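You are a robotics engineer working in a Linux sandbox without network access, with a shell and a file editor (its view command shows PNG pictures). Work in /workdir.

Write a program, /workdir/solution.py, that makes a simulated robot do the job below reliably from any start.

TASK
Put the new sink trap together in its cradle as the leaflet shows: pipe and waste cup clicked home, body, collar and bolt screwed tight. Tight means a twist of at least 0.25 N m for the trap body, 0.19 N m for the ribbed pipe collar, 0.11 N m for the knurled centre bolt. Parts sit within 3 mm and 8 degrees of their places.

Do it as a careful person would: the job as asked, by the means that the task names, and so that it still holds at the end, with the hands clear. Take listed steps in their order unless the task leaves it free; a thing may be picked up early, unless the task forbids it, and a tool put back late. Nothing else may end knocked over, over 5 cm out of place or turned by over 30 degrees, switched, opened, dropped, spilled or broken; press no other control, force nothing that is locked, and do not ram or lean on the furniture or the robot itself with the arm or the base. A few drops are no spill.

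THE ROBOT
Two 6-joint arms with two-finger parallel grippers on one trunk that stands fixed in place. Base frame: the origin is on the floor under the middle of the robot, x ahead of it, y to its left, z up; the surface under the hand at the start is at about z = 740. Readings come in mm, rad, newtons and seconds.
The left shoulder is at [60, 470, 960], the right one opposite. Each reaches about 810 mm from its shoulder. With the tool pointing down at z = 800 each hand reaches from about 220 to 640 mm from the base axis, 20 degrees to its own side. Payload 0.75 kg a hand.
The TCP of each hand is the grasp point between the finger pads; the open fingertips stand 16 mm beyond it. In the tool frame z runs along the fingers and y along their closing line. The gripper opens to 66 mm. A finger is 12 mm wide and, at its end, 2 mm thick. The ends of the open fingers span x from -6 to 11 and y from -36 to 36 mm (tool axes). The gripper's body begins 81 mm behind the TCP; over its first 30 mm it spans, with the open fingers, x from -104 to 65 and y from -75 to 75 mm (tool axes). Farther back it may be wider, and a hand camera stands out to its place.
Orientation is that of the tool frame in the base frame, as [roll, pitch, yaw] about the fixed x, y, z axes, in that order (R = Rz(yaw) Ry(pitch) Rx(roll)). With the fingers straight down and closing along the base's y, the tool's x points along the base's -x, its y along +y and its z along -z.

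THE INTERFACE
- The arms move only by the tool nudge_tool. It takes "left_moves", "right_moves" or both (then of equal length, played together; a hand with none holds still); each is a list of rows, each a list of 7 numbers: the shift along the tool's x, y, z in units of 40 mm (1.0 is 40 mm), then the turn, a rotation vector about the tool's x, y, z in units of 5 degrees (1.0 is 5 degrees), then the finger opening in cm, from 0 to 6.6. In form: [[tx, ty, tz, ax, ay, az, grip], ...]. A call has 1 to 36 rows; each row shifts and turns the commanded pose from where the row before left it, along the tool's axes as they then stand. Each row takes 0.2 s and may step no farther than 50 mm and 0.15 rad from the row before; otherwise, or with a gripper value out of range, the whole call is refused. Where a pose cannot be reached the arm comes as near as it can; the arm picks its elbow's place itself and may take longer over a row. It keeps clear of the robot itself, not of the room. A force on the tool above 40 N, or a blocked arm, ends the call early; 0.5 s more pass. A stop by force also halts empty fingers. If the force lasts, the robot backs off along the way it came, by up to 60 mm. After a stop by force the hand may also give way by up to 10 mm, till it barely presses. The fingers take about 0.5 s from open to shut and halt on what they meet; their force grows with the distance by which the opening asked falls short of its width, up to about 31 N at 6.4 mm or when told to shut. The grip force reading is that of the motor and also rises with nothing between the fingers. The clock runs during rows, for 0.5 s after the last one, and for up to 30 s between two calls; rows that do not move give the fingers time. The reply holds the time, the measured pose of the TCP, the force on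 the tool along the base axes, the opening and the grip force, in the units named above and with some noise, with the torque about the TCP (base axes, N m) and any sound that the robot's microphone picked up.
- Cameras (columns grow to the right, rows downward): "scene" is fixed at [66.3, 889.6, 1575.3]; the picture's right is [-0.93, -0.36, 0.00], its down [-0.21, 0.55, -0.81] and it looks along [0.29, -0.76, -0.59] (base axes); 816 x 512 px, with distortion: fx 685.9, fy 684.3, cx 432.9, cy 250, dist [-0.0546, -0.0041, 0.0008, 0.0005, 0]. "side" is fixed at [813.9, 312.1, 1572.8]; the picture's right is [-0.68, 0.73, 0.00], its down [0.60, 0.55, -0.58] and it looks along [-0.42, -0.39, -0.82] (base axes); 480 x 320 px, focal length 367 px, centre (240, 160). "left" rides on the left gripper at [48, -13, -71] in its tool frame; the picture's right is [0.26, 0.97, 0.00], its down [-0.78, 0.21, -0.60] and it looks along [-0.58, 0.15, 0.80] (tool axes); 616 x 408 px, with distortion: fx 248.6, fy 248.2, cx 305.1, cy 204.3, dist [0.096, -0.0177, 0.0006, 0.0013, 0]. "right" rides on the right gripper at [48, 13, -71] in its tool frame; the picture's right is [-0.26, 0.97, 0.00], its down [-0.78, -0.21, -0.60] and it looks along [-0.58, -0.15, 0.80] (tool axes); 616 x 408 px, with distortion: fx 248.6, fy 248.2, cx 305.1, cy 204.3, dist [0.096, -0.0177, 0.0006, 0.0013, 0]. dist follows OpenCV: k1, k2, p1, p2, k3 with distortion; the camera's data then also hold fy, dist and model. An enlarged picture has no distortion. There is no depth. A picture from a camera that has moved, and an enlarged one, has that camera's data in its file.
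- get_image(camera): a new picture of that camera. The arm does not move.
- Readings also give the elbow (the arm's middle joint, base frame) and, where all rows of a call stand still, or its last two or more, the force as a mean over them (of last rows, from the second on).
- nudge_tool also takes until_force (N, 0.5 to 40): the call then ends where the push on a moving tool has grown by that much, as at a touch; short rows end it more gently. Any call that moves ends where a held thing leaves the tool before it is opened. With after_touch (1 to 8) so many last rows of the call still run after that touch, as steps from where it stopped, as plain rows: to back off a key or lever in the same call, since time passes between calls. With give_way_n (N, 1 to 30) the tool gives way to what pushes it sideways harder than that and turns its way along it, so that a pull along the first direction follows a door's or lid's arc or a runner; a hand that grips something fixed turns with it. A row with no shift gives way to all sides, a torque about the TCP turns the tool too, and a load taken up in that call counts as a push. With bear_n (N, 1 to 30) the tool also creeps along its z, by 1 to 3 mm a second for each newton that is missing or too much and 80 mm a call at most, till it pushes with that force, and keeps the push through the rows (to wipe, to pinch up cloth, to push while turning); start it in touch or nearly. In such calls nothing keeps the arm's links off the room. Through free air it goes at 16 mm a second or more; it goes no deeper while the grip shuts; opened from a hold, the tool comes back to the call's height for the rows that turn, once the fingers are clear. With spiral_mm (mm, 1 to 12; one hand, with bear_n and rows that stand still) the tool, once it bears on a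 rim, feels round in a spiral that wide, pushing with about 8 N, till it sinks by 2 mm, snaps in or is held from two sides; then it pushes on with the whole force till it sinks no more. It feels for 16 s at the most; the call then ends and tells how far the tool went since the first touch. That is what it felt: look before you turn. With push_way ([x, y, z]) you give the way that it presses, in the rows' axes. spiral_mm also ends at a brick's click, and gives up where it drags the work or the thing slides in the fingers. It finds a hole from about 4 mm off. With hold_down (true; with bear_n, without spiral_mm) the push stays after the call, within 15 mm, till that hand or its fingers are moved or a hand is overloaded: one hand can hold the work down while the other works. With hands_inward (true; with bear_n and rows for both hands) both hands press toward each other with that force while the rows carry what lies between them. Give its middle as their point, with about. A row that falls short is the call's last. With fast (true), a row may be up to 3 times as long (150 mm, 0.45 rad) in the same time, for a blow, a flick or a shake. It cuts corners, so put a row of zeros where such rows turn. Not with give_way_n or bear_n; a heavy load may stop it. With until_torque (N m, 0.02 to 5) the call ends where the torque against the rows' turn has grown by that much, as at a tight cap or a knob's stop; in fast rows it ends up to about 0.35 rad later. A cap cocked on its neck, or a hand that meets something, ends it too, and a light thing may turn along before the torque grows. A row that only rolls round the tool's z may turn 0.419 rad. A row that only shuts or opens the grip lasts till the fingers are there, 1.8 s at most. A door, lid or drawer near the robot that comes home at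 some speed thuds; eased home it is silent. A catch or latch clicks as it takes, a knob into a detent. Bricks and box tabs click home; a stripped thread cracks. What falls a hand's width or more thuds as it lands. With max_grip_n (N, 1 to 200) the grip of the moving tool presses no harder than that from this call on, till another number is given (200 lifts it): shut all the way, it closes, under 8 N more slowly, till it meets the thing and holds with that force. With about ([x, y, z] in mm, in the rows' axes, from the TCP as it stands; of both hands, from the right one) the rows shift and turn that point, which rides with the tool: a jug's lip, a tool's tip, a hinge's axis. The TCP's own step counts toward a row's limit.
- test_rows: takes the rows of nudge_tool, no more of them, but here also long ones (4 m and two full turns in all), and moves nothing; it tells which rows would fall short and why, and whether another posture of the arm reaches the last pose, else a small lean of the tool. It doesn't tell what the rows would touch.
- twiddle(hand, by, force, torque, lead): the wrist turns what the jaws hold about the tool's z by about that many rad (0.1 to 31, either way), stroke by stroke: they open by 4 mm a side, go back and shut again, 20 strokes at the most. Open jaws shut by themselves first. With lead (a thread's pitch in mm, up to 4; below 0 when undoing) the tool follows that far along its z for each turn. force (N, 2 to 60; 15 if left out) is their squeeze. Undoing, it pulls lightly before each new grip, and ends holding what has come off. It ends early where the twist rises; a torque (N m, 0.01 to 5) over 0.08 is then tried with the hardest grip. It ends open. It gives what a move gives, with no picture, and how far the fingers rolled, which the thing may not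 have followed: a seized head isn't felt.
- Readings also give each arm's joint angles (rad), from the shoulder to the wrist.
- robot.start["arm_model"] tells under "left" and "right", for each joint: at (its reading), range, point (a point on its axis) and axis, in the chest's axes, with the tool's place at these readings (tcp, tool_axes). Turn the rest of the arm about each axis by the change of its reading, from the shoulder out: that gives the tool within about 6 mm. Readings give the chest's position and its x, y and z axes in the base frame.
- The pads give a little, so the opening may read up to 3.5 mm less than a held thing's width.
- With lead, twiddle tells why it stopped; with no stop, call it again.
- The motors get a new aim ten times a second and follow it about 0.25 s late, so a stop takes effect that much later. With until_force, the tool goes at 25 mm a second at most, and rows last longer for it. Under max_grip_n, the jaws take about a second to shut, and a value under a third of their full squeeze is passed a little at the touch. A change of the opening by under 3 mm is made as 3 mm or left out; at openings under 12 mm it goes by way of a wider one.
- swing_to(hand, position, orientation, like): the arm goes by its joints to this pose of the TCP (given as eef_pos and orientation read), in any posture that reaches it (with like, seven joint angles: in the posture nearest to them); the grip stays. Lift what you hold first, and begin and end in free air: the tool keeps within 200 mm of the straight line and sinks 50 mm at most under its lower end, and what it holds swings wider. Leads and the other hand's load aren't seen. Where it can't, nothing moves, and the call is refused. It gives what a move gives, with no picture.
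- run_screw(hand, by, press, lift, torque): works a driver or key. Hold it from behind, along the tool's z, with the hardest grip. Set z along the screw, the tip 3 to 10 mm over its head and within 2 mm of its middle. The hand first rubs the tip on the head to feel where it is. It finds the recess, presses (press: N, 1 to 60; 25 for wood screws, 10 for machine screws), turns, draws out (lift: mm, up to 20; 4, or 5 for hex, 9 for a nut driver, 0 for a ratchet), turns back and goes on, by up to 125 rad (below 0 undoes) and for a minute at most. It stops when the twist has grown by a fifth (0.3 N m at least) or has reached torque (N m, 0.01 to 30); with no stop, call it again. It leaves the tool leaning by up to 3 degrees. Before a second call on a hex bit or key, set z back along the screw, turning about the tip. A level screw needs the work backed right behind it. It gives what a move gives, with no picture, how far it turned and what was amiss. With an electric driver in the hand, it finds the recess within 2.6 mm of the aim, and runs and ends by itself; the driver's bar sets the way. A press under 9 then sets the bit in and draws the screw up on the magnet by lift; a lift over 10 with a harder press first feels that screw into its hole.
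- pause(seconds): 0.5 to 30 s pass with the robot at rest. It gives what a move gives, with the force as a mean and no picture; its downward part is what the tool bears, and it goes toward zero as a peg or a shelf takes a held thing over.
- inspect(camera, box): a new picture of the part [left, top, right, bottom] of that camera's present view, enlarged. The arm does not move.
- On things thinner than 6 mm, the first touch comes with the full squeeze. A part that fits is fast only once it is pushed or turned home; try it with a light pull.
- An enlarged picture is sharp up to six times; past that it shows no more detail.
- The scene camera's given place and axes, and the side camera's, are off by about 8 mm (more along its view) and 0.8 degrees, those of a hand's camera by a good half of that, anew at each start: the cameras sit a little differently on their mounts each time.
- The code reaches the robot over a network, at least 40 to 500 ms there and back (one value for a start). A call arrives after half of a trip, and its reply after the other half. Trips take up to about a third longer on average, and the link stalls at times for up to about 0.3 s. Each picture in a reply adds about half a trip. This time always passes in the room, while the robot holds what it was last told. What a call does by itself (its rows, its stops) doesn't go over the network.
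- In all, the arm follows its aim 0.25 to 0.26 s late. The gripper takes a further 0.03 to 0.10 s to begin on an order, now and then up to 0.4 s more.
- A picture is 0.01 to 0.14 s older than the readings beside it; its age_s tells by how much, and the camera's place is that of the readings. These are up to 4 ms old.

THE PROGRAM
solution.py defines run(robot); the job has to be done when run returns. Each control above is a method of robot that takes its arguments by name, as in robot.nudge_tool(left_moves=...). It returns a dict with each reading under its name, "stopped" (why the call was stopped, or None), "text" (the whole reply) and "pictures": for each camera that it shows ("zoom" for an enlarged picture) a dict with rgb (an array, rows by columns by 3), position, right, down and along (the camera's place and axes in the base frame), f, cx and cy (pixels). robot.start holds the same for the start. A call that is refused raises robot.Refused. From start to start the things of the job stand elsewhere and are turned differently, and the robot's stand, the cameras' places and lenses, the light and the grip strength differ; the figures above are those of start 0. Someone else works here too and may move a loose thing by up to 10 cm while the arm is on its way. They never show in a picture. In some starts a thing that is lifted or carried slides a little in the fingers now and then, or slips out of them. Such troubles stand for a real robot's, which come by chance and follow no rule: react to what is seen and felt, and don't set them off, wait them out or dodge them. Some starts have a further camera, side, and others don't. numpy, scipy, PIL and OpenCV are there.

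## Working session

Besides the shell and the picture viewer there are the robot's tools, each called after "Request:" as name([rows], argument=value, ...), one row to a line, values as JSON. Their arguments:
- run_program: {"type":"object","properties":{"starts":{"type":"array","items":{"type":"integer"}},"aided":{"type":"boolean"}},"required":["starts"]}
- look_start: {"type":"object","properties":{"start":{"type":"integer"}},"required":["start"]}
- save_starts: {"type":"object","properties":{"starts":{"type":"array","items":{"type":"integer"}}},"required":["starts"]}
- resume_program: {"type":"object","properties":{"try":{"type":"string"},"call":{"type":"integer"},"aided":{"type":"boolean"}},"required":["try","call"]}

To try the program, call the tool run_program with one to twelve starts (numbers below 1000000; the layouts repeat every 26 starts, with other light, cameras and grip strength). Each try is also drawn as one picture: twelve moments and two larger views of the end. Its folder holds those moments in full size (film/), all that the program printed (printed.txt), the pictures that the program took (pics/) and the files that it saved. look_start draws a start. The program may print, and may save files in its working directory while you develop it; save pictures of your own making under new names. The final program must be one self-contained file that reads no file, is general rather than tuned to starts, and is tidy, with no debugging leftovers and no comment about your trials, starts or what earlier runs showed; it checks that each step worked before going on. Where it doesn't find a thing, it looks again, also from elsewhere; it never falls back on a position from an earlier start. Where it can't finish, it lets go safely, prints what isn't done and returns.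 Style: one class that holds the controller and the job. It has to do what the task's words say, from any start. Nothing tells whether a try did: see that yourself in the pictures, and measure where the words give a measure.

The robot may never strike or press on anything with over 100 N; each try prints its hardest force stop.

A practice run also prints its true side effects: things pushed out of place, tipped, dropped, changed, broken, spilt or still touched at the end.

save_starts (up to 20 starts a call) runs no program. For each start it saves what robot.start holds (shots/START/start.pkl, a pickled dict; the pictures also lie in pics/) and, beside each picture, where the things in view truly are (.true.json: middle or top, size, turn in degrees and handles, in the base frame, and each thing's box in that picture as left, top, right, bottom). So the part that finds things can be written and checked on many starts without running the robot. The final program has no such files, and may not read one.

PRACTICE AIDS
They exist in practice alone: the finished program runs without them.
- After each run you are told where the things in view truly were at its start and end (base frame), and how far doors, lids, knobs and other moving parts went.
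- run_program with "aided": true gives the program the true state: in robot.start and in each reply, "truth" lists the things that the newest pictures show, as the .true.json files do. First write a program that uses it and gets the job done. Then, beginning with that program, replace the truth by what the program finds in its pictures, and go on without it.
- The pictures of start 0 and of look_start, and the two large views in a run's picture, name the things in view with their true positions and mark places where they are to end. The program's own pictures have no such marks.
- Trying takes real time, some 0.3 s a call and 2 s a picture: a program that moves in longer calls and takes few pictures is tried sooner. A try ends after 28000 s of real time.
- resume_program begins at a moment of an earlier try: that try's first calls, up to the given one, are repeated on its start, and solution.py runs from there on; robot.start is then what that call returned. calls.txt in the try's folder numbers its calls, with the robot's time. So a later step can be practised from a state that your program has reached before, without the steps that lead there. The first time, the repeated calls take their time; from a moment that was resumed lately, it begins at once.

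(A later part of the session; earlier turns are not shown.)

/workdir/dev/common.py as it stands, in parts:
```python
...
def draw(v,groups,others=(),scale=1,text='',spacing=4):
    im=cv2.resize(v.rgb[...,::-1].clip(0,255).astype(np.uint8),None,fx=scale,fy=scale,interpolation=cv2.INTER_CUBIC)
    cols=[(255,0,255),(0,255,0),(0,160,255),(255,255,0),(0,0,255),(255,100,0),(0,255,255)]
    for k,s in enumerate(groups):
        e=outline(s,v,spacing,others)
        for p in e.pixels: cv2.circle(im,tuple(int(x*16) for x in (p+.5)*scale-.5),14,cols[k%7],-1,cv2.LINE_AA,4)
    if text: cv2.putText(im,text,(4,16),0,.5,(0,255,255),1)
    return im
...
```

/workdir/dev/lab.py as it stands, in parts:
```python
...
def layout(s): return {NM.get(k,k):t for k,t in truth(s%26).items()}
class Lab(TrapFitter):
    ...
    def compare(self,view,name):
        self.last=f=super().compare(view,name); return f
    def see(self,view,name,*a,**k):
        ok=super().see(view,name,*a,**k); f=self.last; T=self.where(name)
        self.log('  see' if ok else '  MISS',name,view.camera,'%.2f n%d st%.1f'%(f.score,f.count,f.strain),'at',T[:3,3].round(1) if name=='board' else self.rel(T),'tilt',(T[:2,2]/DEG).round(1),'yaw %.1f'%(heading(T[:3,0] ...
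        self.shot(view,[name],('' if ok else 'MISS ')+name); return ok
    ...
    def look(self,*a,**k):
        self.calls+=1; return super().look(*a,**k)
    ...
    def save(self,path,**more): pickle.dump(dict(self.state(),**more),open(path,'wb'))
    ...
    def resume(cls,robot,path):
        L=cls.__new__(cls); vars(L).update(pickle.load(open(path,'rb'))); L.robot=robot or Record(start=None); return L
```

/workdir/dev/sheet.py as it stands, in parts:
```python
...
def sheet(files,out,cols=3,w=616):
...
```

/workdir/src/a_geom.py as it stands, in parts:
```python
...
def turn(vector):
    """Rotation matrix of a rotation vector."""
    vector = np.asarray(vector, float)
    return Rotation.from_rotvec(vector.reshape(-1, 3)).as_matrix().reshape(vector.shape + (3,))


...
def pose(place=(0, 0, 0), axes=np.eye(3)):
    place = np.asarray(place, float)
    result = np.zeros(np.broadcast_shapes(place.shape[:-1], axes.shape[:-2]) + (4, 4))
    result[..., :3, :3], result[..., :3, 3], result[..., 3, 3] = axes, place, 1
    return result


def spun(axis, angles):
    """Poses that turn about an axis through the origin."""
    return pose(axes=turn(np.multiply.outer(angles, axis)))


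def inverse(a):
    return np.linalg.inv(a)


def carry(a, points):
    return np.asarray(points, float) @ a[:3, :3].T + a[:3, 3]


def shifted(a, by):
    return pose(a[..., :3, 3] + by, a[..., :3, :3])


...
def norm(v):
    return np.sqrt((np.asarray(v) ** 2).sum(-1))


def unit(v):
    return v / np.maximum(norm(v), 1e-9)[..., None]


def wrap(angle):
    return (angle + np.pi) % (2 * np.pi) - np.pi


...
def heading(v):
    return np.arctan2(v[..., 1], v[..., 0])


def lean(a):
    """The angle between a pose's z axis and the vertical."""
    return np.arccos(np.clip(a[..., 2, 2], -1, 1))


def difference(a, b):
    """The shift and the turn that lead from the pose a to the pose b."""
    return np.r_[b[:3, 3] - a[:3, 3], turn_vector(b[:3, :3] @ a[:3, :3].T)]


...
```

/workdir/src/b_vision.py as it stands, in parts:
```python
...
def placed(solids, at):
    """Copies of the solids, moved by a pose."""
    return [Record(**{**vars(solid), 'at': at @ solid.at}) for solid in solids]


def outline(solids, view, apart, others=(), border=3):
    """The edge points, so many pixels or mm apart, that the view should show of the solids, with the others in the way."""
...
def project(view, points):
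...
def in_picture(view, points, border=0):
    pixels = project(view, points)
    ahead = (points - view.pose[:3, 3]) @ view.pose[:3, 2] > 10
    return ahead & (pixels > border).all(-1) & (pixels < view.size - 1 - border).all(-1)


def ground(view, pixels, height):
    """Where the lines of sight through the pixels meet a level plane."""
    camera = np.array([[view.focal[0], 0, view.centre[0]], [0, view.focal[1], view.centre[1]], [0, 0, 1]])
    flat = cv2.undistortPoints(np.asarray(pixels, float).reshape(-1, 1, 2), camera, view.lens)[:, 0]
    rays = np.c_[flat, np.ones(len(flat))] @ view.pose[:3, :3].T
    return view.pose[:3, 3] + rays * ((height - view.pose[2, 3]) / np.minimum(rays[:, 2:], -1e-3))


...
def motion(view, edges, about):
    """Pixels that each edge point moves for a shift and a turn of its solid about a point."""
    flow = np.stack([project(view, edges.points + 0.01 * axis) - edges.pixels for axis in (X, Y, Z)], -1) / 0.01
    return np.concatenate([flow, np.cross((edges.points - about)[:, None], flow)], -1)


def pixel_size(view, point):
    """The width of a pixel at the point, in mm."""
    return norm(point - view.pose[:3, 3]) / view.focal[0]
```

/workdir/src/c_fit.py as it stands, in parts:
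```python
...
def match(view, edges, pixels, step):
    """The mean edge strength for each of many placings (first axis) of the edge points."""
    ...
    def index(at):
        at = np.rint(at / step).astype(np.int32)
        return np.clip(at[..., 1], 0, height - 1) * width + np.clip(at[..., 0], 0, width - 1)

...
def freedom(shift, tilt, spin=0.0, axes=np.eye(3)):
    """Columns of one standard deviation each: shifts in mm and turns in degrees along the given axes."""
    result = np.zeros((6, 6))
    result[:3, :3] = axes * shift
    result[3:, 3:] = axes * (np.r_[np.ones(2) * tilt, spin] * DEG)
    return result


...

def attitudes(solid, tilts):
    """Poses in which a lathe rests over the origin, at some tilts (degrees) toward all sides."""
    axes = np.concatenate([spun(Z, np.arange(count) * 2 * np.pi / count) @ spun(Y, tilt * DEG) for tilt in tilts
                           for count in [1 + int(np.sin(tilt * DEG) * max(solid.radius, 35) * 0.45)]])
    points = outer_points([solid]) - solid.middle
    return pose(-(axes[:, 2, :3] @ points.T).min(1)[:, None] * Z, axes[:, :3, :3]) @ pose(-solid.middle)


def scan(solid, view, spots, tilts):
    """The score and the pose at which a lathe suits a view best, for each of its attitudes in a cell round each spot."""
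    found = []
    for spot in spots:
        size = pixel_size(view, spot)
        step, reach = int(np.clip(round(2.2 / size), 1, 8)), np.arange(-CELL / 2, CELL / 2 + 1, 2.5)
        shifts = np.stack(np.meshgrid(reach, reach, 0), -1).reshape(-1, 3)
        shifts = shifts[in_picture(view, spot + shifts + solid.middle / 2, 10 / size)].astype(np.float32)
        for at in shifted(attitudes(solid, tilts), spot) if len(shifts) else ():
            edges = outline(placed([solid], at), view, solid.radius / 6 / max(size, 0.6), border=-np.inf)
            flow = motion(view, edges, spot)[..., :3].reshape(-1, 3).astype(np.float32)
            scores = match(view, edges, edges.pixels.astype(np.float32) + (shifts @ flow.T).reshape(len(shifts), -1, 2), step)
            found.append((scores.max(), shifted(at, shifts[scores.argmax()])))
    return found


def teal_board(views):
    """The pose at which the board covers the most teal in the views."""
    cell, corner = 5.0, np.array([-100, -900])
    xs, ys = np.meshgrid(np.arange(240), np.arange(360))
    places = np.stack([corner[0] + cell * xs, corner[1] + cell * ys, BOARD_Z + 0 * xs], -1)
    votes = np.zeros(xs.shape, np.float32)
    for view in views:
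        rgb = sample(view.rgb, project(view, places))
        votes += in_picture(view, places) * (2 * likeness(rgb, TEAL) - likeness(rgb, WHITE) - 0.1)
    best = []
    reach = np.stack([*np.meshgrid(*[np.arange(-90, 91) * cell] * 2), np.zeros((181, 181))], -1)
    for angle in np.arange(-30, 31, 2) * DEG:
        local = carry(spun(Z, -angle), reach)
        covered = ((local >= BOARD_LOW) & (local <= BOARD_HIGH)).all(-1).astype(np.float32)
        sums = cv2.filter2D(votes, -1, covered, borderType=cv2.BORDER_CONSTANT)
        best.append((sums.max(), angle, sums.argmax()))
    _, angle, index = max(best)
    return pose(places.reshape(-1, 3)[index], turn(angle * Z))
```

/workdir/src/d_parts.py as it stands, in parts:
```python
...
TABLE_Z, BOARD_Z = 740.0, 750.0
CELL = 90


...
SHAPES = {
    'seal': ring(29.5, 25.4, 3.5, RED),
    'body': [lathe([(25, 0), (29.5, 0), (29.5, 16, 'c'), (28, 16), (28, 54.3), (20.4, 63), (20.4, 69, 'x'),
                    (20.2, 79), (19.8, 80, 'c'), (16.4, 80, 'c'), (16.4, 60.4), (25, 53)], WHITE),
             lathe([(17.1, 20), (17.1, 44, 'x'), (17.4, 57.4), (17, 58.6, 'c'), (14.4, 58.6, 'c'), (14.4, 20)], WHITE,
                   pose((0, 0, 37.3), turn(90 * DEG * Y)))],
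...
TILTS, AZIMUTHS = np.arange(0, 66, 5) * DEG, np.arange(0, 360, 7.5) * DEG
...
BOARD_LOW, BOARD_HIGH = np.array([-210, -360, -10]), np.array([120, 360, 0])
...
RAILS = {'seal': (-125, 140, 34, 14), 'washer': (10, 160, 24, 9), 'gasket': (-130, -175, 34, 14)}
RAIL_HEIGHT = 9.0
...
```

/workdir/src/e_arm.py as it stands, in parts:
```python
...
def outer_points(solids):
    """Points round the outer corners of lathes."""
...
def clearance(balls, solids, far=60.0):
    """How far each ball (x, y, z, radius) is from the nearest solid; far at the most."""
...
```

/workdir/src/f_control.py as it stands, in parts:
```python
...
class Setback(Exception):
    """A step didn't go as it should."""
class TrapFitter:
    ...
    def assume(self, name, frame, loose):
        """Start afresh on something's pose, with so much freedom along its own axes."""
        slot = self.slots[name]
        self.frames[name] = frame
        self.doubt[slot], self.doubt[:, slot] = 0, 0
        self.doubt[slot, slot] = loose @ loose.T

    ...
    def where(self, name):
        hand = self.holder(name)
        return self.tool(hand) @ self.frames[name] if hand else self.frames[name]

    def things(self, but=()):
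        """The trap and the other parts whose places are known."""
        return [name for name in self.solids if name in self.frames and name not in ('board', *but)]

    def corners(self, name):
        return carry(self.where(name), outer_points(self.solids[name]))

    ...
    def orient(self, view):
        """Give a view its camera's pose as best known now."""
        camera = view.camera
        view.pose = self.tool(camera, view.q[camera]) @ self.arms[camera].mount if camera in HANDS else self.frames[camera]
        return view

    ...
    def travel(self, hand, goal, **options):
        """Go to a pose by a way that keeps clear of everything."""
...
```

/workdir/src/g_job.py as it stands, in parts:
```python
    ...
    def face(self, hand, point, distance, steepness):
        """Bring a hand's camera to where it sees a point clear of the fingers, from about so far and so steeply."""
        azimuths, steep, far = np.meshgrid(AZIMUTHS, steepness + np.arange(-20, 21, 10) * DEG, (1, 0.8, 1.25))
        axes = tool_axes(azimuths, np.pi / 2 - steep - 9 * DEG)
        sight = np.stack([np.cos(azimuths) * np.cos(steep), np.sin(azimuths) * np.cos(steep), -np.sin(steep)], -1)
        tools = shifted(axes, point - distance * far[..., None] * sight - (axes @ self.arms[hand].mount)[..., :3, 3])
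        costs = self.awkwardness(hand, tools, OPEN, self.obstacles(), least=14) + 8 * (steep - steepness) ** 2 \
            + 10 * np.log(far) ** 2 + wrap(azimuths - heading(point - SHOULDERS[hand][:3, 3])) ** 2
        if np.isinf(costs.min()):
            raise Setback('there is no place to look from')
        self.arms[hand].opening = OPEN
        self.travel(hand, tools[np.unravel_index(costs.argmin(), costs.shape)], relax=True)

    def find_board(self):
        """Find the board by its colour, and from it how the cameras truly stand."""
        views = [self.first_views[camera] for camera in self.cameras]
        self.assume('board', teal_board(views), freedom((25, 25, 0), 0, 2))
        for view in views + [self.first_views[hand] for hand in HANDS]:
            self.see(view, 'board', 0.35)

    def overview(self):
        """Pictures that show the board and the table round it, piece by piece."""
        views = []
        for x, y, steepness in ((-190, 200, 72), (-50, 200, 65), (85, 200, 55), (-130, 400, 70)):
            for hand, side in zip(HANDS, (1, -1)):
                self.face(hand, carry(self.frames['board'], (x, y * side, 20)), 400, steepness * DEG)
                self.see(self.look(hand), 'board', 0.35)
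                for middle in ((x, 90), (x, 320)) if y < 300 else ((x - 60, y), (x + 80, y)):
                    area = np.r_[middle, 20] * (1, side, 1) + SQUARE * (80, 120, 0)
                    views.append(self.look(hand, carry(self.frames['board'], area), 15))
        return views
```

```bash
cd /workdir; python - <<'E'
p='src/c_fit.py'; s=open(p).read()
a=s.index("def scan("); b=s.index("def teal_board")
s=s[:a]+'''def scan(solids, view, poses, reach):
    """For each pose, the level shift within a reach (mm) at which the solids suit a view best: (score, pose, view)."""
    found, steps = [], np.arange(-reach, reach + 1, 2.5)
    grid = np.stack(np.meshgrid(steps, steps, 0), -1).reshape(-1, 3).astype(np.float32)
    for at in poses:
        middle = carry(at, solids[0].middle)
        size = pixel_size(view, middle)
        shifts = grid[in_picture(view, middle + grid, 10 / size)]
        if len(shifts):
            edges = outline(placed(solids, at), view, solids[0].radius / 6 / max(size, 0.6), border=-np.inf)
            flow = motion(view, edges, middle)[..., :3].reshape(-1, 3).astype(np.float32)
            pixels = edges.pixels.astype(np.float32) + (shifts @ flow.T).reshape(len(shifts), -1, 2)
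            scores = match(view, edges, pixels, int(np.clip(round(2.2 / size), 1, 8)))
            found.append((scores.max(), shifted(at, shifts[scores.argmax()]), view))
    return found


'''+s[b:]
open(p,'w').write(s)
p='src/g_job.py'; s=open(p).read()
s+='''
    def level_at(self, name, place):
        """The height of what a part would stand on at a place."""
        local = carry(inverse(self.frames['board']), place)[:2]
        if name in RAILS and norm(local - RAILS[name][:2]) < 12:
            return BOARD_Z + RAIL_HEIGHT
        return BOARD_Z if ((local > BOARD_LOW[:2]) & (local < BOARD_HIGH[:2])).all() else TABLE_Z

    def try_out(self, name, at, views):
        """Fit a part to the first view from a rough pose, standing level if that suits as well, and rate it in all."""
        spin = 10 * (name == 'body')
        if spin:
            rated = [scan(SHAPES[name], view, at @ spun(Z, AZIMUTHS[::2]), 5) for view in views]
            at = rated[0][np.argmax(np.sum([[score for score, *_ in row] for row in rated if row], 0))][1]
        self.assume(name, at, freedom(4, 12, spin))
        found, loose = self.compare(views[0], name), freedom(1.5, 3, spin / 2)
        if lean(found.pose) < 35 * DEG:
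            middle = carry(found.pose, SHAPES[name][0].middle)
            level = self.level_at(name, middle)
            foot = ground(views[0], project(views[0], middle), level + SHAPES[name][0].middle[2])[0]
            standing = freedom((2, 2, 0.1), 0.1, spin / 2)
            self.assume(name, pose((*foot[:2], level), turn(heading(found.pose[:3, 0]) * Z)), standing)
            upright = self.compare(views[0], name)
            if upright.score > found.score - 0.05:
                found, loose = upright, standing
        self.assume(name, found.pose, loose)
        fits = [found] + [self.compare(view, name) for view in views[1:]]
        counts = np.array([fit_.seen for fit_ in fits])
        score = counts @ [fit_.score for fit_ in fits] / max(counts.sum(), 0.8)
        if abs(self.corners(name)[:, 2].min() - BOARD_Z) > 18:
            score = 0
        del self.frames[name]
        return Record(score=score, pose=found.pose, loose=loose, views=views)

    def make_out(self, name, views, spots):
        """Whether the views show a part near one of some spots, in whatever attitude; if so, it is known from now on."""
        self.frames.pop(name, None)
        solid, best = SHAPES[name][0], Record(score=0.0)
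        taken = [piece for other in self.things() for piece in placed(self.solids[other], self.where(other))]
        for tilts in ((0,), (25,), (80, 100), (55, 130, 180)):
            finds = [find for view in views for spot in spots[in_picture(self.orient(view), spots, -150)]
                     for find in scan([solid], view, shifted(attitudes(solid, tilts), spot), CELL / 2)]
            tried = []
            for score, at, view in sorted(finds, key=lambda find: -find[0]):
                middle = carry(at, solid.middle)
                if score < 0.3 or len(tried) == 3 or best.score > SURE:
                    break
                if clearance(np.r_[middle, 0], taken) < 12 or any(norm(difference(at, other)[:3]) < 15 for other in tried):
                    continue
                tried.append(at)
                further = [other for other in views if other is not view and in_picture(other, middle, 40)]
                further.sort(key=lambda other: unit(middle - other.pose[:3, 3]) @ unit(middle - view.pose[:3, 3]))
                best = max(best, self.try_out(name, at, [view] + further[:2]), key=lambda trial: trial.score)
            if best.score > SURE:
                break
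        if best.score < LIKELY:
            return False
        self.assume(name, best.pose, best.loose)
        for view in best.views:
            self.see(view, name)
        return True
'''
open(p,'w').write(s)
p='src/d_parts.py'; s=open(p).read()
s=s.replace("CELL = 90\n","CELL, SURE, LIKELY = 90, 0.68, 0.5\n")
open(p,'w').write(s)
E
cat > dev/t_scan.py <<'E'
import sys; sys.path.insert(0,'/workdir/dev')
from lab import *
class T(Lab):
    def log(self,*a): pass
    def try_out(self,name,at,views):
        r=super().try_out(name,at,views); self.tr.append('%.2f@%d/T%d'%(r.score,norm((carry(r.pose,SHAPES[name][0].middle)-self.P)[:2]),lean(r.pose)/DEG)); return r
for s in map(int,sys.argv[1:]):
    L=T.resume(None,f'/workdir/runs/044_start{s}/overview.pkl'); t=layout(s); L.pictures=False
    for v in L.views: v.rgb=v.rgb.astype(np.float32); L.orient(v)
    c=np.array(t['board']['centre'])+(45,0,-5)
    spots=carry(L.frames['board'],np.stack(np.meshgrid(np.arange(-240,160,90),np.arange(-450,451,90),0),-1).reshape(-1,3))
    L.assume('trap',L.frames['board'],freedom((3,3,.1),.1)); out=['start %d'%s]
    for v in L.views:
        if in_picture(v,L.frames['trap'][:3,3],40): out.append('%.2f'%L.compare(v,'trap').score); L.see(v,'trap')
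    out=[' '.join(out)]
    for name in ('seal','washer','bolt','body','cup','pipe','collar','gasket','flange','stopper'):
        t0=time.time(); L.tr=[]; L.P=np.array(t[name]['centre'])+L.frames['board'][:3,3]-c
        ok=L.make_out(name,L.views,spots)
        line='  %-8s T%d %.0fs '%(name,t[name]['tilt'],time.time()-t0)+' '.join(L.tr[:7])
        if ok:
            F=L.frames[name]; e=(carry(F,SHAPES[name][0].middle)+(14.5*F[:3,0] if name=='body' else 0)-L.P)
            line+=' => err %s tilt %.0f'%(e.round(0),lean(F)/DEG)+(' dyaw %.0f'%(wrap(heading(F[:3,0])-t[name]['yaw']*DEG)/DEG) if name=='body' else '')
            if norm(e)<7 and abs(lean(F)/DEG-t[name]['tilt'])<4 and len(L.tr)==1 and name!='body': out[0]+=' %s %s'%(name[:3],L.tr[0][:4]); continue
        else: line+=' NOT FOUND'
        out.append(line)
    print('\n'.join(out),flush=True)
E
cd dev; export OMP_NUM_THREADS=1 OPENBLAS_NUM_THREADS=1; (python t_scan.py 0 1 2 3 4 6 > /tmp/a.txt 2>&1 & python t_scan.py 7 8 9 11 12 23 > /tmp/b.txt 2>&1; wait); cat /tmp/a.txt /tmp/b.txt
```

```text
start 0 0.00 0.68 sea 0.89 was 0.82 cup 0.83 pip 0.92 col 0.76 gas 0.75 sto 0.82
  bolt     T0 35s 0.47@1/T2 0.48@3/T3 0.42@1/T0 0.31@262/T23 0.28@20/T78 0.32@9/T78 0.33@9/T80 NOT FOUND
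  body     T0 1s 0.75@13/T0 => err [ 1.  1. -0.] tilt 0 dyaw -0
  flange   T16 2s 0.53@519/T0 0.84@1/T16 => err [-2. -0.  1.] tilt 16
start 1 0.63 0.82 0.86 sea 0.88 was 0.77 bol 0.82 pip 0.72 col 0.78 sto 0.88
  body     T0 1s 0.79@13/T0 => err [-1.  0.  1.] tilt 0 dyaw 0
  cup      T0 2s 0.18@148/T0 0.85@1/T0 => err [ 1. -1.  2.] tilt 0
  gasket   T0 1s 0.53@311/T2 0.81@1/T0 => err [ 1. -1.  1.] tilt 0
  flange   T30 2s 0.40@281/T12 0.52@505/T0 0.83@1/T30 => err [ 1. -1.  0.] tilt 30
start 2 0.79 0.70 sea 0.91 was 0.81 bol 0.79 cup 0.84 pip 0.94 col 0.83 sto 0.87
  body     T0 1s 0.79@16/T0 => err [-2. -0.  1.] tilt 0 dyaw 0
  gasket   T0 1s 0.46@311/T2 0.82@1/T0 => err [ 1. -1.  1.] tilt 0
  flange   T25 9s 0.54@414/T0 0.28@268/T0 0.61@127/T3 0.52@414/T0 0.80@2/T25 => err [ 1. -2.  2.] tilt 25
start 3 0.72 0.82 0.79 sea 0.88 was 0.78 bol 0.83 cup 0.86 pip 0.81 fla 0.87 sto 0.91
  body     T0 2s 0.80@14/T0 => err [ 0. -0.  0.] tilt 0 dyaw -0
  collar   T18 2s 0.76@1/T12 => err [-1.  1. -3.] tilt 13
  gasket   T0 2s 0.52@312/T2 0.79@1/T0 => err [ 0. -1.  1.] tilt 0
start 4 0.63 0.82 0.86 sea 0.89 was 0.79 bol 0.89 cup 0.87 pip 0.77 col 0.88 gas 0.83 fla 0.88
  body     T15 75s 0.21@720/T0 0.17@140/T0 0.29@709/T6 0.36@714/T26 0.30@579/T28 0.36@716/T22 0.00@5/T78 NOT FOUND
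  stopper  T0 1s 0.70@425/T11 => err [-254.  342.    1.] tilt 13
start 6 0.73 0.72 0.74 sea 0.88 was 0.80 bol 0.80 cup 0.86 pip 0.83 col 0.85 gas 0.81 fla 0.87
  body     T93 82s 0.23@537/T0 0.31@688/T15 0.13@455/T0 0.36@524/T30 0.36@527/T30 0.26@689/T24 0.40@358/T99 => err [ 1. -0.  1.] tilt 94 dyaw -0
  stopper  T0 1s 0.61@256/T0 0.76@1/T0 => err [ 1. -1. -1.] tilt 0
start 7 0.64 0.81 0.68 sea 0.88 was 0.80 bol 0.79 cup 0.84 col 0.79 gas 0.84 sto 0.90
  body     T0 75s 0.64@15/T0 0.26@642/T19 0.11@224/T0 0.31@427/T23 0.26@642/T20 0.33@425/T25 0.00@593/T87 => err [ 0.  0. -0.] tilt 0 dyaw -0
  pipe     T0 55s 0.66@0/T0 0.36@255/T6 0.25@338/T4 0.45@742/T24 0.45@358/T31 0.39@747/T21 0.09@465/T99 => err [ 1. -0.  0.] tilt 0
  flange   T29 1s 0.58@503/T1 0.83@2/T29 => err [-3. -0.  1.] tilt 29
start 8 0.62 0.75 0.86 sea 0.89 was 0.75 bol 0.74 cup 0.88 pip 0.74 gas 0.78 fla 0.85 sto 0.86
  body     T0 77s 0.65@13/T0 0.24@683/T0 0.20@560/T0 0.40@675/T21 0.34@669/T16 0.21@20/T28 0.00@643/T96 => err [-4. -3.  0.] tilt 0 dyaw 1
  collar   T21 10s 0.64@1/T11 0.38@238/T17 0.05@517/T2 0.82@5/T20 => err [ 2. -5.  5.] tilt 21
start 9 0.53 0.00 0.68 sea 0.90 was 0.75 bol 0.78 cup 0.85 pip 0.90 gas 0.81 sto 0.84
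  body     T0 74s 0.57@12/T0 0.17@208/T0 0.29@379/T0 0.24@216/T25 0.21@24/T23 0.38@365/T28 0.00@578/T98 => err [ 22. -14.   2.] tilt 0 dyaw 169
  collar   T22 1s 0.83@4/T21 => err [-1.  4.  6.] tilt 22
  flange   T30 8s 0.55@518/T0 0.38@488/T0 0.43@6/T26 0.78@2/T31 => err [-2. -1.  1.] tilt 31
start 11 0.59 0.73 0.75 sea 0.87 was 0.76 bol 0.75 cup 0.75 pip 0.73 gas 0.70
  body     T0 2s 0.71@12/T0 => err [2. 1. 0.] tilt 0 dyaw -1
  collar   T0 48s 0.68@0/T0 0.36@259/T5 0.20@325/T0 0.67@0/T0 0.67@0/T0 0.08@378/T0 0.44@2/T66 => err [ 0. -0.  1.] tilt 0
  flange   T25 50s 0.54@466/T0 0.50@271/T9 0.54@167/T2 0.43@264/T0 0.53@466/T0 0.52@466/T0 0.23@153/T100 => err [ 95. 455.   6.] tilt 179
  stopper  T0 1s 0.54@316/T16 0.80@2/T0 => err [-1. -2. -0.] tilt 0
start 12 0.67 0.00 0.86 sea 0.89 was 0.82 bol 0.84 cup 0.83 pip 0.75 gas 0.81 fla 0.88 sto 0.90
  body     T0 2s 0.19@221/T0 0.74@14/T0 => err [ 0. -1.  1.] tilt 0 dyaw 1
  collar   T20 1s 0.82@4/T8 => err [-4. -2. -1.] tilt 10
start 23 0.00 0.76 0.88 sea 0.90 was 0.78 bol 0.82 pip 0.82 col 0.86 fla 0.89 sto 0.90
  body     T0 2s 0.77@13/T0 => err [-2. -0.  1.] tilt 0 dyaw 1
  cup      T74 42s 0.25@638/T0 0.26@146/T0 0.23@137/T2 0.26@634/T28 0.40@716/T0 0.25@638/T0 0.29@65/T77 => err [ 1. -2.  1.] tilt 75
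  gasket   T0 1s 0.47@312/T1 0.82@2/T0 => err [ 1. -3.  1.] tilt 0
```

```bash
cd /workdir; cat > /tmp/t.py <<'E'
import sys; sys.path.insert(0,'/workdir/dev')
from lab import *
ims=[]
for s,name in ((4,'body'),(9,'body'),(11,'flange'),(0,'bolt'),(8,'body')):
    L=Lab.resume(None,f'/workdir/runs/044_start{s}/overview.pkl'); t=layout(s); k=0
    for i,v in enumerate(L.views):
        v.rgb=v.rgb.astype(np.float32); L.orient(v)
        if in_picture(v,np.array(t[name]['centre']),-40) and k<4: ims.append(draw(v,[],text='%d %s v%d'%(s,name,i))); k+=1
    ims+=[ims[0]*0]*(4-k)
sheet(ims,'/tmp/s.jpg',4,400)
E
python /tmp/t.py
```

```text
(no output)
```

View /tmp/s.jpg

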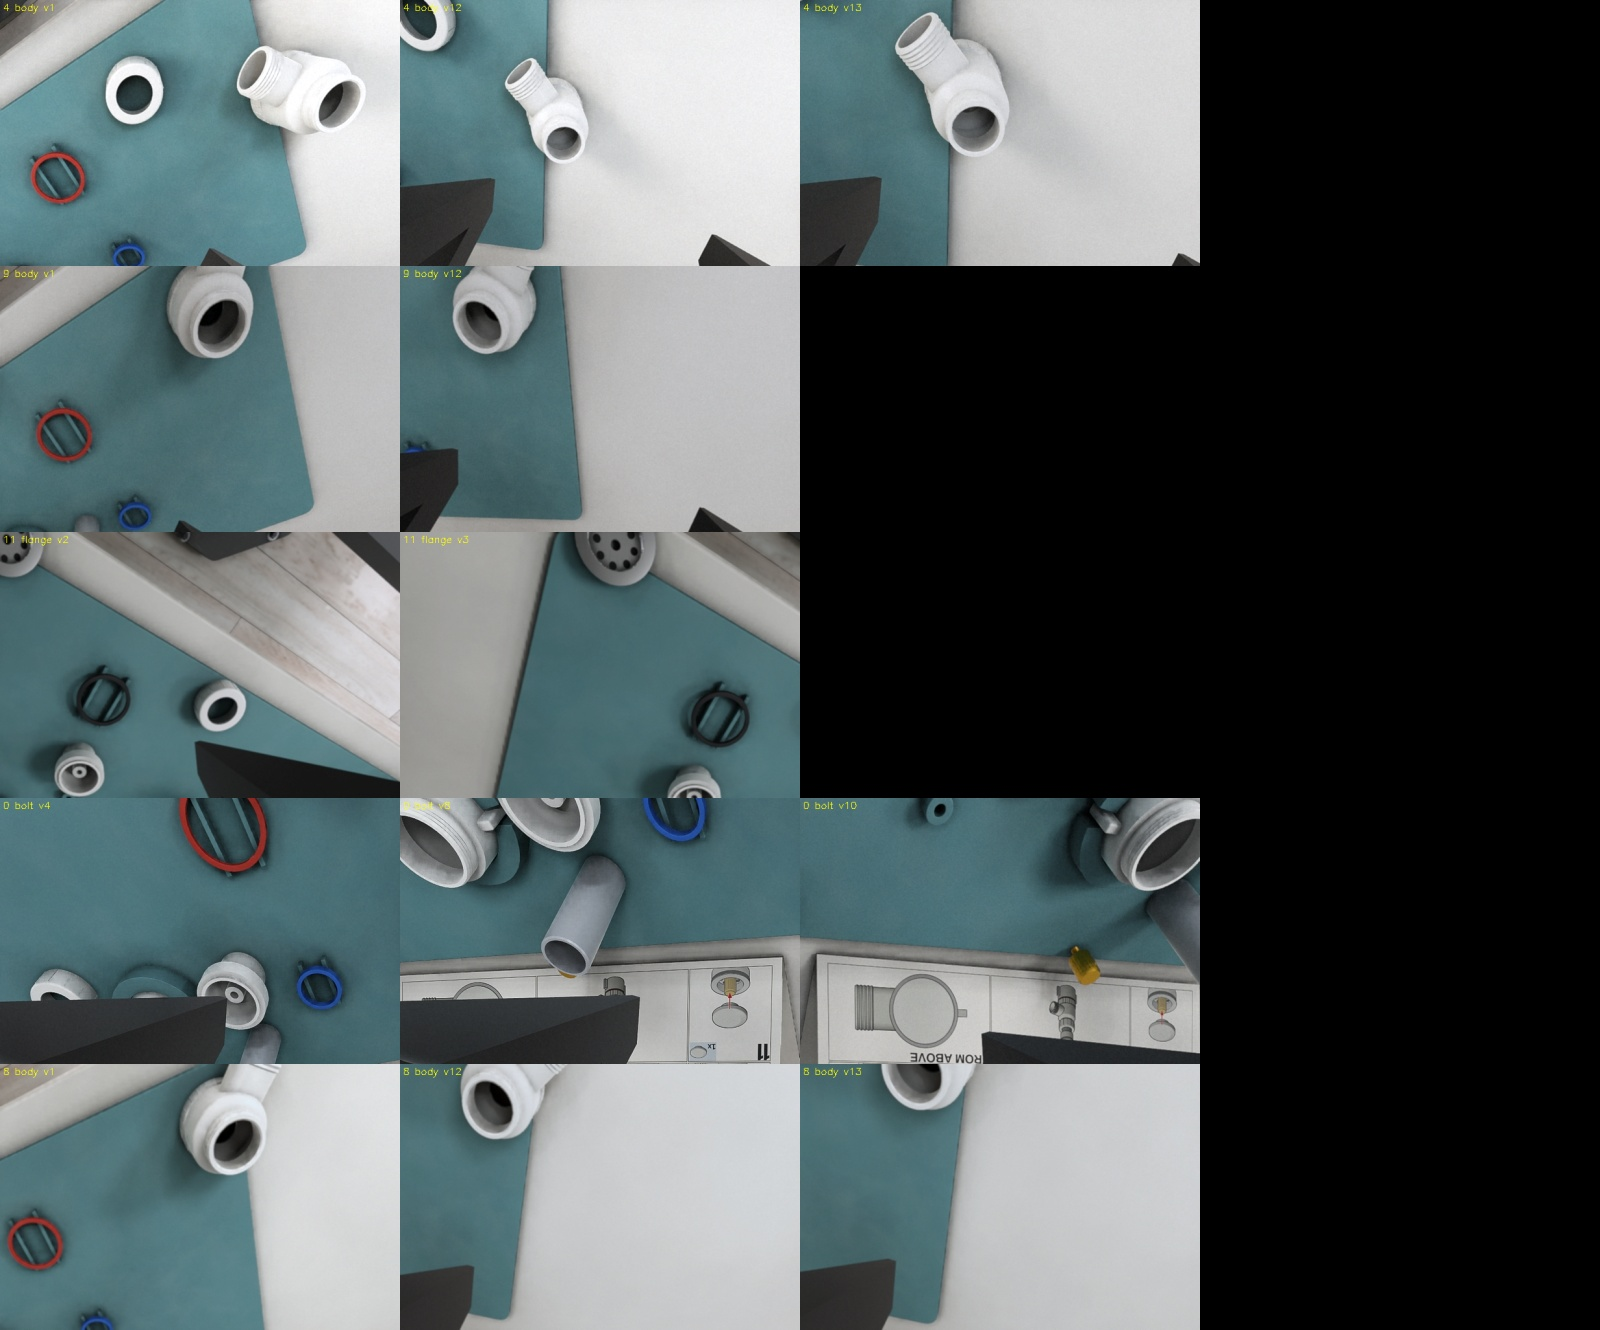

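```bash
cd /workdir; python - <<'E'
p='src/c_fit.py'; s=open(p).read()
a=s.index("def attitudes("); b=s.index("def scan(")
s=s[:a]+'''def attitudes(solid, low, high):
    """Poses in which a lathe rests over the origin, tilted toward all sides by between so many degrees."""
    apart = 8 / max(solid.middle[2], 30)
    axes = np.concatenate([spun(Z, np.arange(count) * 2 * np.pi / count) @ spun(Y, tilt)
                           for tilt in np.arange(low * DEG, high * DEG + 1e-6, apart)
                           for count in [1 + int(2 * np.pi * np.sin(tilt) / apart)]])
    points = outer_points([solid]) - solid.middle
    return pose(-(axes[:, 2, :3] @ points.T).min(1)[:, None] * Z, axes[:, :3, :3]) @ pose(-solid.middle)


'''+s[b:]
open(p,'w').write(s)
p='src/g_job.py'; s=open(p).read()
a=s.index("    def overview("); b=s.index("    def level_at")
s=s[:a]+'''    def view_of(self, place, reach, steepness=65 * DEG):
        """A picture of what lies within a reach (mm) of a place, by the nearer of the free hands that can."""
        for hand in sorted(HANDS, key=lambda hand: norm(place - SHOULDERS[hand][:3, 3])):
            if not self.arms[hand].held and self.face(hand, place, 160 + 2.2 * reach, steepness):
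                return [self.look(hand, place + SQUARE * reach, 15)]
        return []

    def overview(self, steepness):
        """Pictures that show the board and the table round it, piece by piece."""
        views = []
        for side in (1, -1):
            for x, y in ((-215, 110), (-70, 110), (75, 110), (75, 320), (-70, 320), (-215, 320)):
                for view in self.view_of(carry(self.frames['board'], (x, y * side, 20)), 110, steepness - 0.001 * x):
                    self.see(self.look(view.camera) if x == -70 else view, 'board', 0.35)
                    views.append(view)
        return views

'''+s[b:]
s=s.replace('''        if np.isinf(costs.min()):
            raise Setback('there is no place to look from')
        self.arms[hand].opening = OPEN
        self.travel(hand, tools[np.unravel_index(costs.argmin(), costs.shape)], relax=True)
''','''        if np.isfinite(costs.min()):
            self.arms[hand].opening = OPEN
            self.travel(hand, tools[np.unravel_index(costs.argmin(), costs.shape)], relax=True)
        return np.isfinite(costs.min())
''')
a=s.index("    def make_out(")
s=s[:a]+'''    def make_out(self, name, views, spots):
        """The trial that suits the views best, of a part in any attitude at any free place near some spots."""
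        self.frames.pop(name, None)
        solid, trials = SHAPES[name][0], [Record(score=0.0)]
        taken = [piece for other in self.things() for piece in placed(self.solids[other], self.where(other))]

        def likeliest(finds, count):
            chosen = []
            for _, at, view in sorted(finds, key=lambda find: -find[0]):
                middle = carry(at, solid.middle)
                if len(chosen) < count and clearance(np.r_[middle, 0], taken) > 12 and \\
                        all(norm(middle - other[0]) > 40 for other in chosen):
                    chosen.append((middle, at, view))
            return chosen

        def sure(middle, at, view):
            further = [other for other in views if other is not view and in_picture(other, middle, 40)]
            further.sort(key=lambda other: unit(middle - other.pose[:3, 3]) @ unit(middle - view.pose[:3, 3]))
            trials.append(self.try_out(name, at, [view] + further[:2]))
            return trials[-1].score > SURE

        places = likeliest([find for view in views for find in scan(
            [solid], view, pose(spots[in_picture(self.orient(view), spots, -150)]), 45)], 7)
        if not any(sure(*place) for place in places[:3]):
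            for tilts, (_, at, view) in itertools.product(((10, 40), (65, 105), (150, 180)), places):
                if any(sure(*place) for place in likeliest(
                        scan([solid], view, shifted(attitudes(solid, *tilts), at[:3, 3]), 20 + 0.3 * tilts[0]), 1)):
                    break
        return max(trials, key=lambda trial: trial.score)

    def accept(self, name, trial):
        self.assume(name, trial.pose, trial.loose)
        for view in trial.views:
            self.see(view, name)
'''
open(p,'w').write(s)
p='src/d_parts.py'; s=open(p).read()
s=s.replace("CELL, SURE, LIKELY = 90, 0.68, 0.5\n","SURE, LIKELY = 0.68, 0.5\n")
open(p,'w').write(s)
E
cat > solution.py <<'E'
import sys; sys.path.insert(0,'/workdir/dev')
from lab import *
def run(robot):
    L=Lab(robot); L.pictures=False; L.log=lambda *a:0
    L.find_board()
    views=L.overview(62*DEG); del L.log
    for v in views: v.cache={}; v.rgb=v.rgb.astype(np.float16)
    L.save('overview.pkl',views=views)
E
```

```text
(no output)
```

Request:
run_program(starts=[0,4,6,8,9,11,17,23])

```text
start 0: the program ran to its end; ended at 33 s after 28 calls; force stops 0; side effects: none; picture: runs/045_start0/film.png
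truly, at the start (base frame, mm): red bowl seal middle [400.0, 135.0, 761.0], turned -90.0 degrees; blue pipe washer middle [535.0, 155.0, 762.0], turned -90.0 degrees; black waste gasket middle [395.0, -180.0, 761.0], turned -90.0 degrees; waste flange middle [432.0, -384.0, 752.0], turned 83.0 degrees; domed stopper middle [621.0, -272.0, 761.0], turned 25.0 degrees; trap body middle [351.0, 257.0, 790.0], turned 91.0 degrees; tail pipe middle [581.0, 76.0, 797.0], turned -137.0 degrees; ribbed pipe collar middle [489.0, -90.0, 761.0], turned -108.0 degrees; waste cup middle [511.0, 87.0, 773.0], turned -76.0 degrees; knurled centre bolt middle [635.0, 23.0, 770.0], turned -77.0 degrees; trap bowl middle [525.0, -5.0, 778.0], turned -90.0 degrees; teal trap board middle [480.0, -5.0, 755.0], turned -90.0 degrees
truly, at the end (base frame, mm): red bowl seal middle [400.0, 135.0, 761.0], turned -90.0 degrees; blue pipe washer middle [535.0, 155.0, 762.0], turned -90.0 degrees; black waste gasket middle [395.0, -180.0, 761.0], turned -90.0 degrees; waste flange middle [432.0, -384.0, 752.0], turned 83.0 degrees; domed stopper middle [621.0, -272.0, 761.0], turned 25.0 degrees; trap body middle [351.0, 257.0, 790.0], turned 91.0 degrees; tail pipe middle [581.0, 76.0, 797.0], turned -137.0 degrees; ribbed pipe collar middle [489.0, -90.0, 761.0], turned -108.0 degrees; waste cup middle [511.0, 87.0, 773.0], turned -76.0 degrees; knurled centre bolt middle [635.0, 23.0, 770.0], turned -77.0 degrees

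start 4: the program ran to its end; ended at 32 s after 28 calls; force stops 0; side effects: none; picture: runs/045_start4/film.png
truly, at the start (base frame, mm): red bowl seal middle [350.0, 185.0, 761.0], turned -90.0 degrees; blue pipe washer middle [485.0, 205.0, 762.0], turned -90.0 degrees; black waste gasket middle [345.0, -130.0, 761.0], turned -90.0 degrees; waste flange middle [469.0, -149.0, 757.0], turned 106.0 degrees; domed stopper middle [563.0, -48.0, 761.0], turned -176.0 degrees; trap body middle [369.0, 415.0, 789.0], turned -142.0 degrees; tail pipe middle [572.0, 128.0, 797.0], turned 69.0 degrees; ribbed pipe collar middle [311.0, 295.0, 761.0], turned 163.0 degrees; waste cup middle [423.0, -292.0, 773.0], turned -24.0 degrees; knurled centre bolt middle [570.0, 210.0, 770.0], turned -49.0 degrees; trap bowl middle [475.0, 45.0, 778.0], turned -90.0 degrees; teal trap board middle [430.0, 45.0, 755.0], turned -90.0 degrees; leaflet middle [751.0, 154.0, 873.0], turned -99.0 degrees
truly, at the end (base frame, mm): red bowl seal middle [350.0, 185.0, 761.0], turned -90.0 degrees; blue pipe washer middle [485.0, 205.0, 762.0], turned -90.0 degrees; black waste gasket middle [345.0, -130.0, 761.0], turned -90.0 degrees; waste flange middle [469.0, -149.0, 757.0], turned 106.0 degrees; domed stopper middle [563.0, -48.0, 761.0], turned -176.0 degrees; trap body middle [369.0, 415.0, 789.0], turned -142.0 degrees; tail pipe middle [572.0, 128.0, 797.0], turned 69.0 degrees; ribbed pipe collar middle [311.0, 295.0, 761.0], turned 163.0 degrees; waste cup middle [423.0, -292.0, 773.0], turned -24.0 degrees; knurled centre bolt middle [570.0, 210.0, 770.0], turned -49.0 degrees

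start 6: the program ran to its end; ended at 43 s after 28 calls; force stops 0; side effects: none; picture: runs/045_start6/film.png
truly, at the start (base frame, mm): red bowl seal middle [400.0, 35.0, 761.0], turned -90.0 degrees; blue pipe washer middle [535.0, 55.0, 762.0], turned -90.0 degrees; black waste gasket middle [395.0, -280.0, 761.0], turned -90.0 degrees; waste flange middle [457.0, -378.0, 757.0], turned -105.0 degrees; domed stopper middle [613.0, -106.0, 761.0], turned 39.0 degrees; trap body middle [425.0, 311.0, 766.0], turned 47.0 degrees; tail pipe middle [598.0, 119.0, 797.0], turned 172.0 degrees; ribbed pipe collar middle [341.0, -94.0, 761.0], turned 21.0 degrees; waste cup middle [384.0, -208.0, 773.0], turned 91.0 degrees; knurled centre bolt middle [615.0, -240.0, 770.0], turned 1.0 degrees; teal trap board middle [480.0, -105.0, 755.0], turned -90.0 degrees; trap bowl middle [525.0, -105.0, 778.0], turned -90.0 degrees
truly, at the end (base frame, mm): red bowl seal middle [400.0, 35.0, 761.0], turned -90.0 degrees; blue pipe washer middle [535.0, 55.0, 762.0], turned -90.0 degrees; black waste gasket middle [395.0, -280.0, 761.0], turned -90.0 degrees; waste flange middle [457.0, -378.0, 757.0], turned -105.0 degrees; domed stopper middle [613.0, -106.0, 761.0], turned 39.0 degrees; trap body middle [425.0, 311.0, 766.0], turned 47.0 degrees; tail pipe middle [598.0, 119.0, 797.0], turned 172.0 degrees; ribbed pipe collar middle [341.0, -94.0, 761.0], turned 21.0 degrees; waste cup middle [384.0, -208.0, 773.0], turned 91.0 degrees; knurled centre bolt middle [615.0, -240.0, 770.0], turned 1.0 degrees

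start 8: the program ran to its end; ended at 33 s after 28 calls; force stops 0; side effects: none; picture: runs/045_start8/film.png
truly, at the start (base frame, mm): red bowl seal middle [400.0, 185.0, 761.0], turned -90.0 degrees; blue pipe washer middle [535.0, 205.0, 762.0], turned -90.0 degrees; black waste gasket middle [395.0, -130.0, 761.0], turned -90.0 degrees; waste flange middle [507.0, -281.0, 757.0], turned 149.0 degrees; domed stopper middle [610.0, -103.0, 761.0], turned 158.0 degrees; trap body middle [346.0, 392.0, 790.0], turned 142.0 degrees; tail pipe middle [605.0, 118.0, 797.0], turned 173.0 degrees; ribbed pipe collar middle [309.0, -153.0, 760.0], turned 177.0 degrees; waste cup middle [379.0, -275.0, 773.0], turned 107.0 degrees; knurled centre bolt middle [543.0, -126.0, 770.0], turned 165.0 degrees; trap bowl middle [525.0, 45.0, 778.0], turned -90.0 degrees; teal trap board middle [480.0, 45.0, 755.0], turned -90.0 degrees
truly, at the end (base frame, mm): red bowl seal middle [400.0, 185.0, 761.0], turned -90.0 degrees; blue pipe washer middle [535.0, 205.0, 762.0], turned -90.0 degrees; black waste gasket middle [395.0, -130.0, 761.0], turned -90.0 degrees; waste flange middle [507.0, -281.0, 757.0], turned 149.0 degrees; domed stopper middle [610.0, -103.0, 761.0], turned 158.0 degrees; trap body middle [346.0, 392.0, 790.0], turned 142.0 degrees; tail pipe middle [605.0, 118.0, 797.0], turned 173.0 degrees; ribbed pipe collar middle [309.0, -153.0, 760.0], turned 177.0 degrees; waste cup middle [379.0, -275.0, 773.0], turned 107.0 degrees; knurled centre bolt middle [543.0, -126.0, 770.0], turned 165.0 degrees

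start 9: the program ran to its end; ended at 36 s after 28 calls; force stops 0; side effects: none; picture: runs/045_start9/film.png
truly, at the start (base frame, mm): red bowl seal middle [400.0, 135.0, 761.0], turned -90.0 degrees; blue pipe washer middle [535.0, 155.0, 762.0], turned -90.0 degrees; black waste gasket middle [395.0, -180.0, 761.0], turned -90.0 degrees; waste flange middle [516.0, -369.0, 756.0], turned 72.0 degrees; domed stopper middle [597.0, -120.0, 761.0], turned -91.0 degrees; trap body middle [346.0, 309.0, 790.0], turned 147.0 degrees; tail pipe middle [526.0, 90.0, 797.0], turned -165.0 degrees; ribbed pipe collar middle [310.0, 78.0, 760.0], turned -66.0 degrees; waste cup middle [375.0, -46.0, 773.0], turned 135.0 degrees; knurled centre bolt middle [636.0, 70.0, 770.0], turned 166.0 degrees; trap bowl middle [525.0, -5.0, 778.0], turned -90.0 degrees; teal trap board middle [480.0, -5.0, 755.0], turned -90.0 degrees
truly, at the end (base frame, mm): red bowl seal middle [400.0, 135.0, 761.0], turned -90.0 degrees; blue pipe washer middle [535.0, 155.0, 762.0], turned -90.0 degrees; black waste gasket middle [395.0, -180.0, 761.0], turned -90.0 degrees; waste flange middle [516.0, -369.0, 756.0], turned 72.0 degrees; domed stopper middle [597.0, -120.0, 761.0], turned -91.0 degrees; trap body middle [346.0, 309.0, 790.0], turned 147.0 degrees; tail pipe middle [526.0, 90.0, 797.0], turned -165.0 degrees; ribbed pipe collar middle [310.0, 78.0, 760.0], turned -66.0 degrees; waste cup middle [375.0, -46.0, 773.0], turned 135.0 degrees; knurled centre bolt middle [636.0, 70.0, 770.0], turned 166.0 degrees

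start 11: the program ran to its end; ended at 36 s after 28 calls; force stops 0; side effects: none; picture: runs/045_start11/film.png
truly, at the start (base frame, mm): red bowl seal middle [400.0, 135.0, 761.0], turned -90.0 degrees; blue pipe washer middle [535.0, 155.0, 762.0], turned -90.0 degrees; black waste gasket middle [395.0, -180.0, 761.0], turned -90.0 degrees; waste flange middle [308.0, -322.0, 755.0], turned 101.0 degrees; domed stopper middle [605.0, -234.0, 761.0], turned -121.0 degrees; trap body middle [357.0, 271.0, 790.0], turned 81.0 degrees; tail pipe middle [615.0, 146.0, 797.0], turned -31.0 degrees; ribbed pipe collar middle [341.0, -60.0, 761.0], turned 94.0 degrees; waste cup middle [478.0, -168.0, 773.0], turned -176.0 degrees; knurled centre bolt middle [580.0, 69.0, 770.0], turned -161.0 degrees; teal trap board middle [480.0, -5.0, 755.0], turned -90.0 degrees; trap bowl middle [525.0, -5.0, 778.0], turned -90.0 degrees
truly, at the end (base frame, mm): red bowl seal middle [400.0, 135.0, 761.0], turned -90.0 degrees; blue pipe washer middle [535.0, 155.0, 762.0], turned -90.0 degrees; black waste gasket middle [395.0, -180.0, 761.0], turned -90.0 degrees; waste flange middle [308.0, -322.0, 755.0], turned 101.0 degrees; domed stopper middle [605.0, -234.0, 761.0], turned -121.0 degrees; trap body middle [357.0, 271.0, 790.0], turned 81.0 degrees; tail pipe middle [615.0, 146.0, 797.0], turned -31.0 degrees; ribbed pipe collar middle [341.0, -60.0, 761.0], turned 94.0 degrees; waste cup middle [478.0, -168.0, 773.0], turned -176.0 degrees; knurled centre bolt middle [580.0, 69.0, 770.0], turned -161.0 degrees

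start 17: the program ran to its end; ended at 41 s after 28 calls; force stops 0; side effects: none; picture: runs/045_start17/film.png
truly, at the start (base frame, mm): red bowl seal middle [350.0, -15.0, 761.0], turned -90.0 degrees; blue pipe washer middle [485.0, 5.0, 762.0], turned -90.0 degrees; black waste gasket middle [345.0, -330.0, 761.0], turned -90.0 degrees; waste flange middle [391.0, -536.0, 751.0], turned -40.0 degrees; domed stopper middle [516.0, -331.0, 761.0], turned 34.0 degrees; trap body middle [434.0, 182.0, 790.0], turned 9.0 degrees; tail pipe middle [554.0, -33.0, 797.0], turned -23.0 degrees; ribbed pipe collar middle [386.0, -94.0, 761.0], turned 176.0 degrees; waste cup middle [284.0, 79.0, 773.0], turned -78.0 degrees; knurled centre bolt middle [557.0, -102.0, 770.0], turned -109.0 degrees; trap bowl middle [475.0, -155.0, 778.0], turned -90.0 degrees; teal trap board middle [430.0, -155.0, 755.0], turned -90.0 degrees; leaflet middle [716.0, -167.0, 873.0], turned -92.0 degrees
truly, at the end (base frame, mm): red bowl seal middle [350.0, -15.0, 761.0], turned -90.0 degrees; blue pipe washer middle [485.0, 5.0, 762.0], turned -90.0 degrees; black waste gasket middle [345.0, -330.0, 761.0], turned -90.0 degrees; waste flange middle [391.0, -536.0, 751.0], turned -40.0 degrees; domed stopper middle [516.0, -331.0, 761.0], turned 34.0 degrees; trap body middle [434.0, 182.0, 790.0], turned 9.0 degrees; tail pipe middle [554.0, -33.0, 797.0], turned -23.0 degrees; ribbed pipe collar middle [386.0, -94.0, 761.0], turned 176.0 degrees; waste cup middle [284.0, 79.0, 773.0], turned -78.0 degrees; knurled centre bolt middle [557.0, -102.0, 770.0], turned -109.0 degrees

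start 23: the program ran to its end; ended at 40 s after 28 calls; force stops 0; side effects: none; picture: runs/045_start23/film.png
truly, at the start (base frame, mm): red bowl seal middle [400.0, 185.0, 761.0], turned -90.0 degrees; blue pipe washer middle [535.0, 205.0, 762.0], turned -90.0 degrees; black waste gasket middle [395.0, -130.0, 761.0], turned -90.0 degrees; waste flange middle [449.0, -206.0, 757.0], turned 174.0 degrees; domed stopper middle [581.0, -250.0, 761.0], turned 70.0 degrees; trap body middle [433.0, 379.0, 790.0], turned 127.0 degrees; tail pipe middle [532.0, 376.0, 797.0], turned -81.0 degrees; ribbed pipe collar middle [525.0, 285.0, 761.0], turned -5.0 degrees; waste cup middle [484.0, -351.0, 766.0], turned -1.0 degrees; knurled centre bolt middle [580.0, 76.0, 770.0], turned 43.0 degrees; teal trap board middle [480.0, 45.0, 755.0], turned -90.0 degrees; trap bowl middle [525.0, 45.0, 778.0], turned -90.0 degrees
truly, at the end (base frame, mm): red bowl seal middle [400.0, 185.0, 761.0], turned -90.0 degrees; blue pipe washer middle [535.0, 205.0, 762.0], turned -90.0 degrees; black waste gasket middle [395.0, -130.0, 761.0], turned -90.0 degrees; waste flange middle [449.0, -206.0, 757.0], turned 174.0 degrees; domed stopper middle [581.0, -250.0, 761.0], turned 70.0 degrees; trap body middle [433.0, 379.0, 790.0], turned 127.0 degrees; tail pipe middle [532.0, 376.0, 797.0], turned -81.0 degrees; ribbed pipe collar middle [525.0, 285.0, 761.0], turned -5.0 degrees; waste cup middle [484.0, -351.0, 766.0], turned -1.0 degrees; knurled centre bolt middle [580.0, 76.0, 770.0], turned 43.0 degrees
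```

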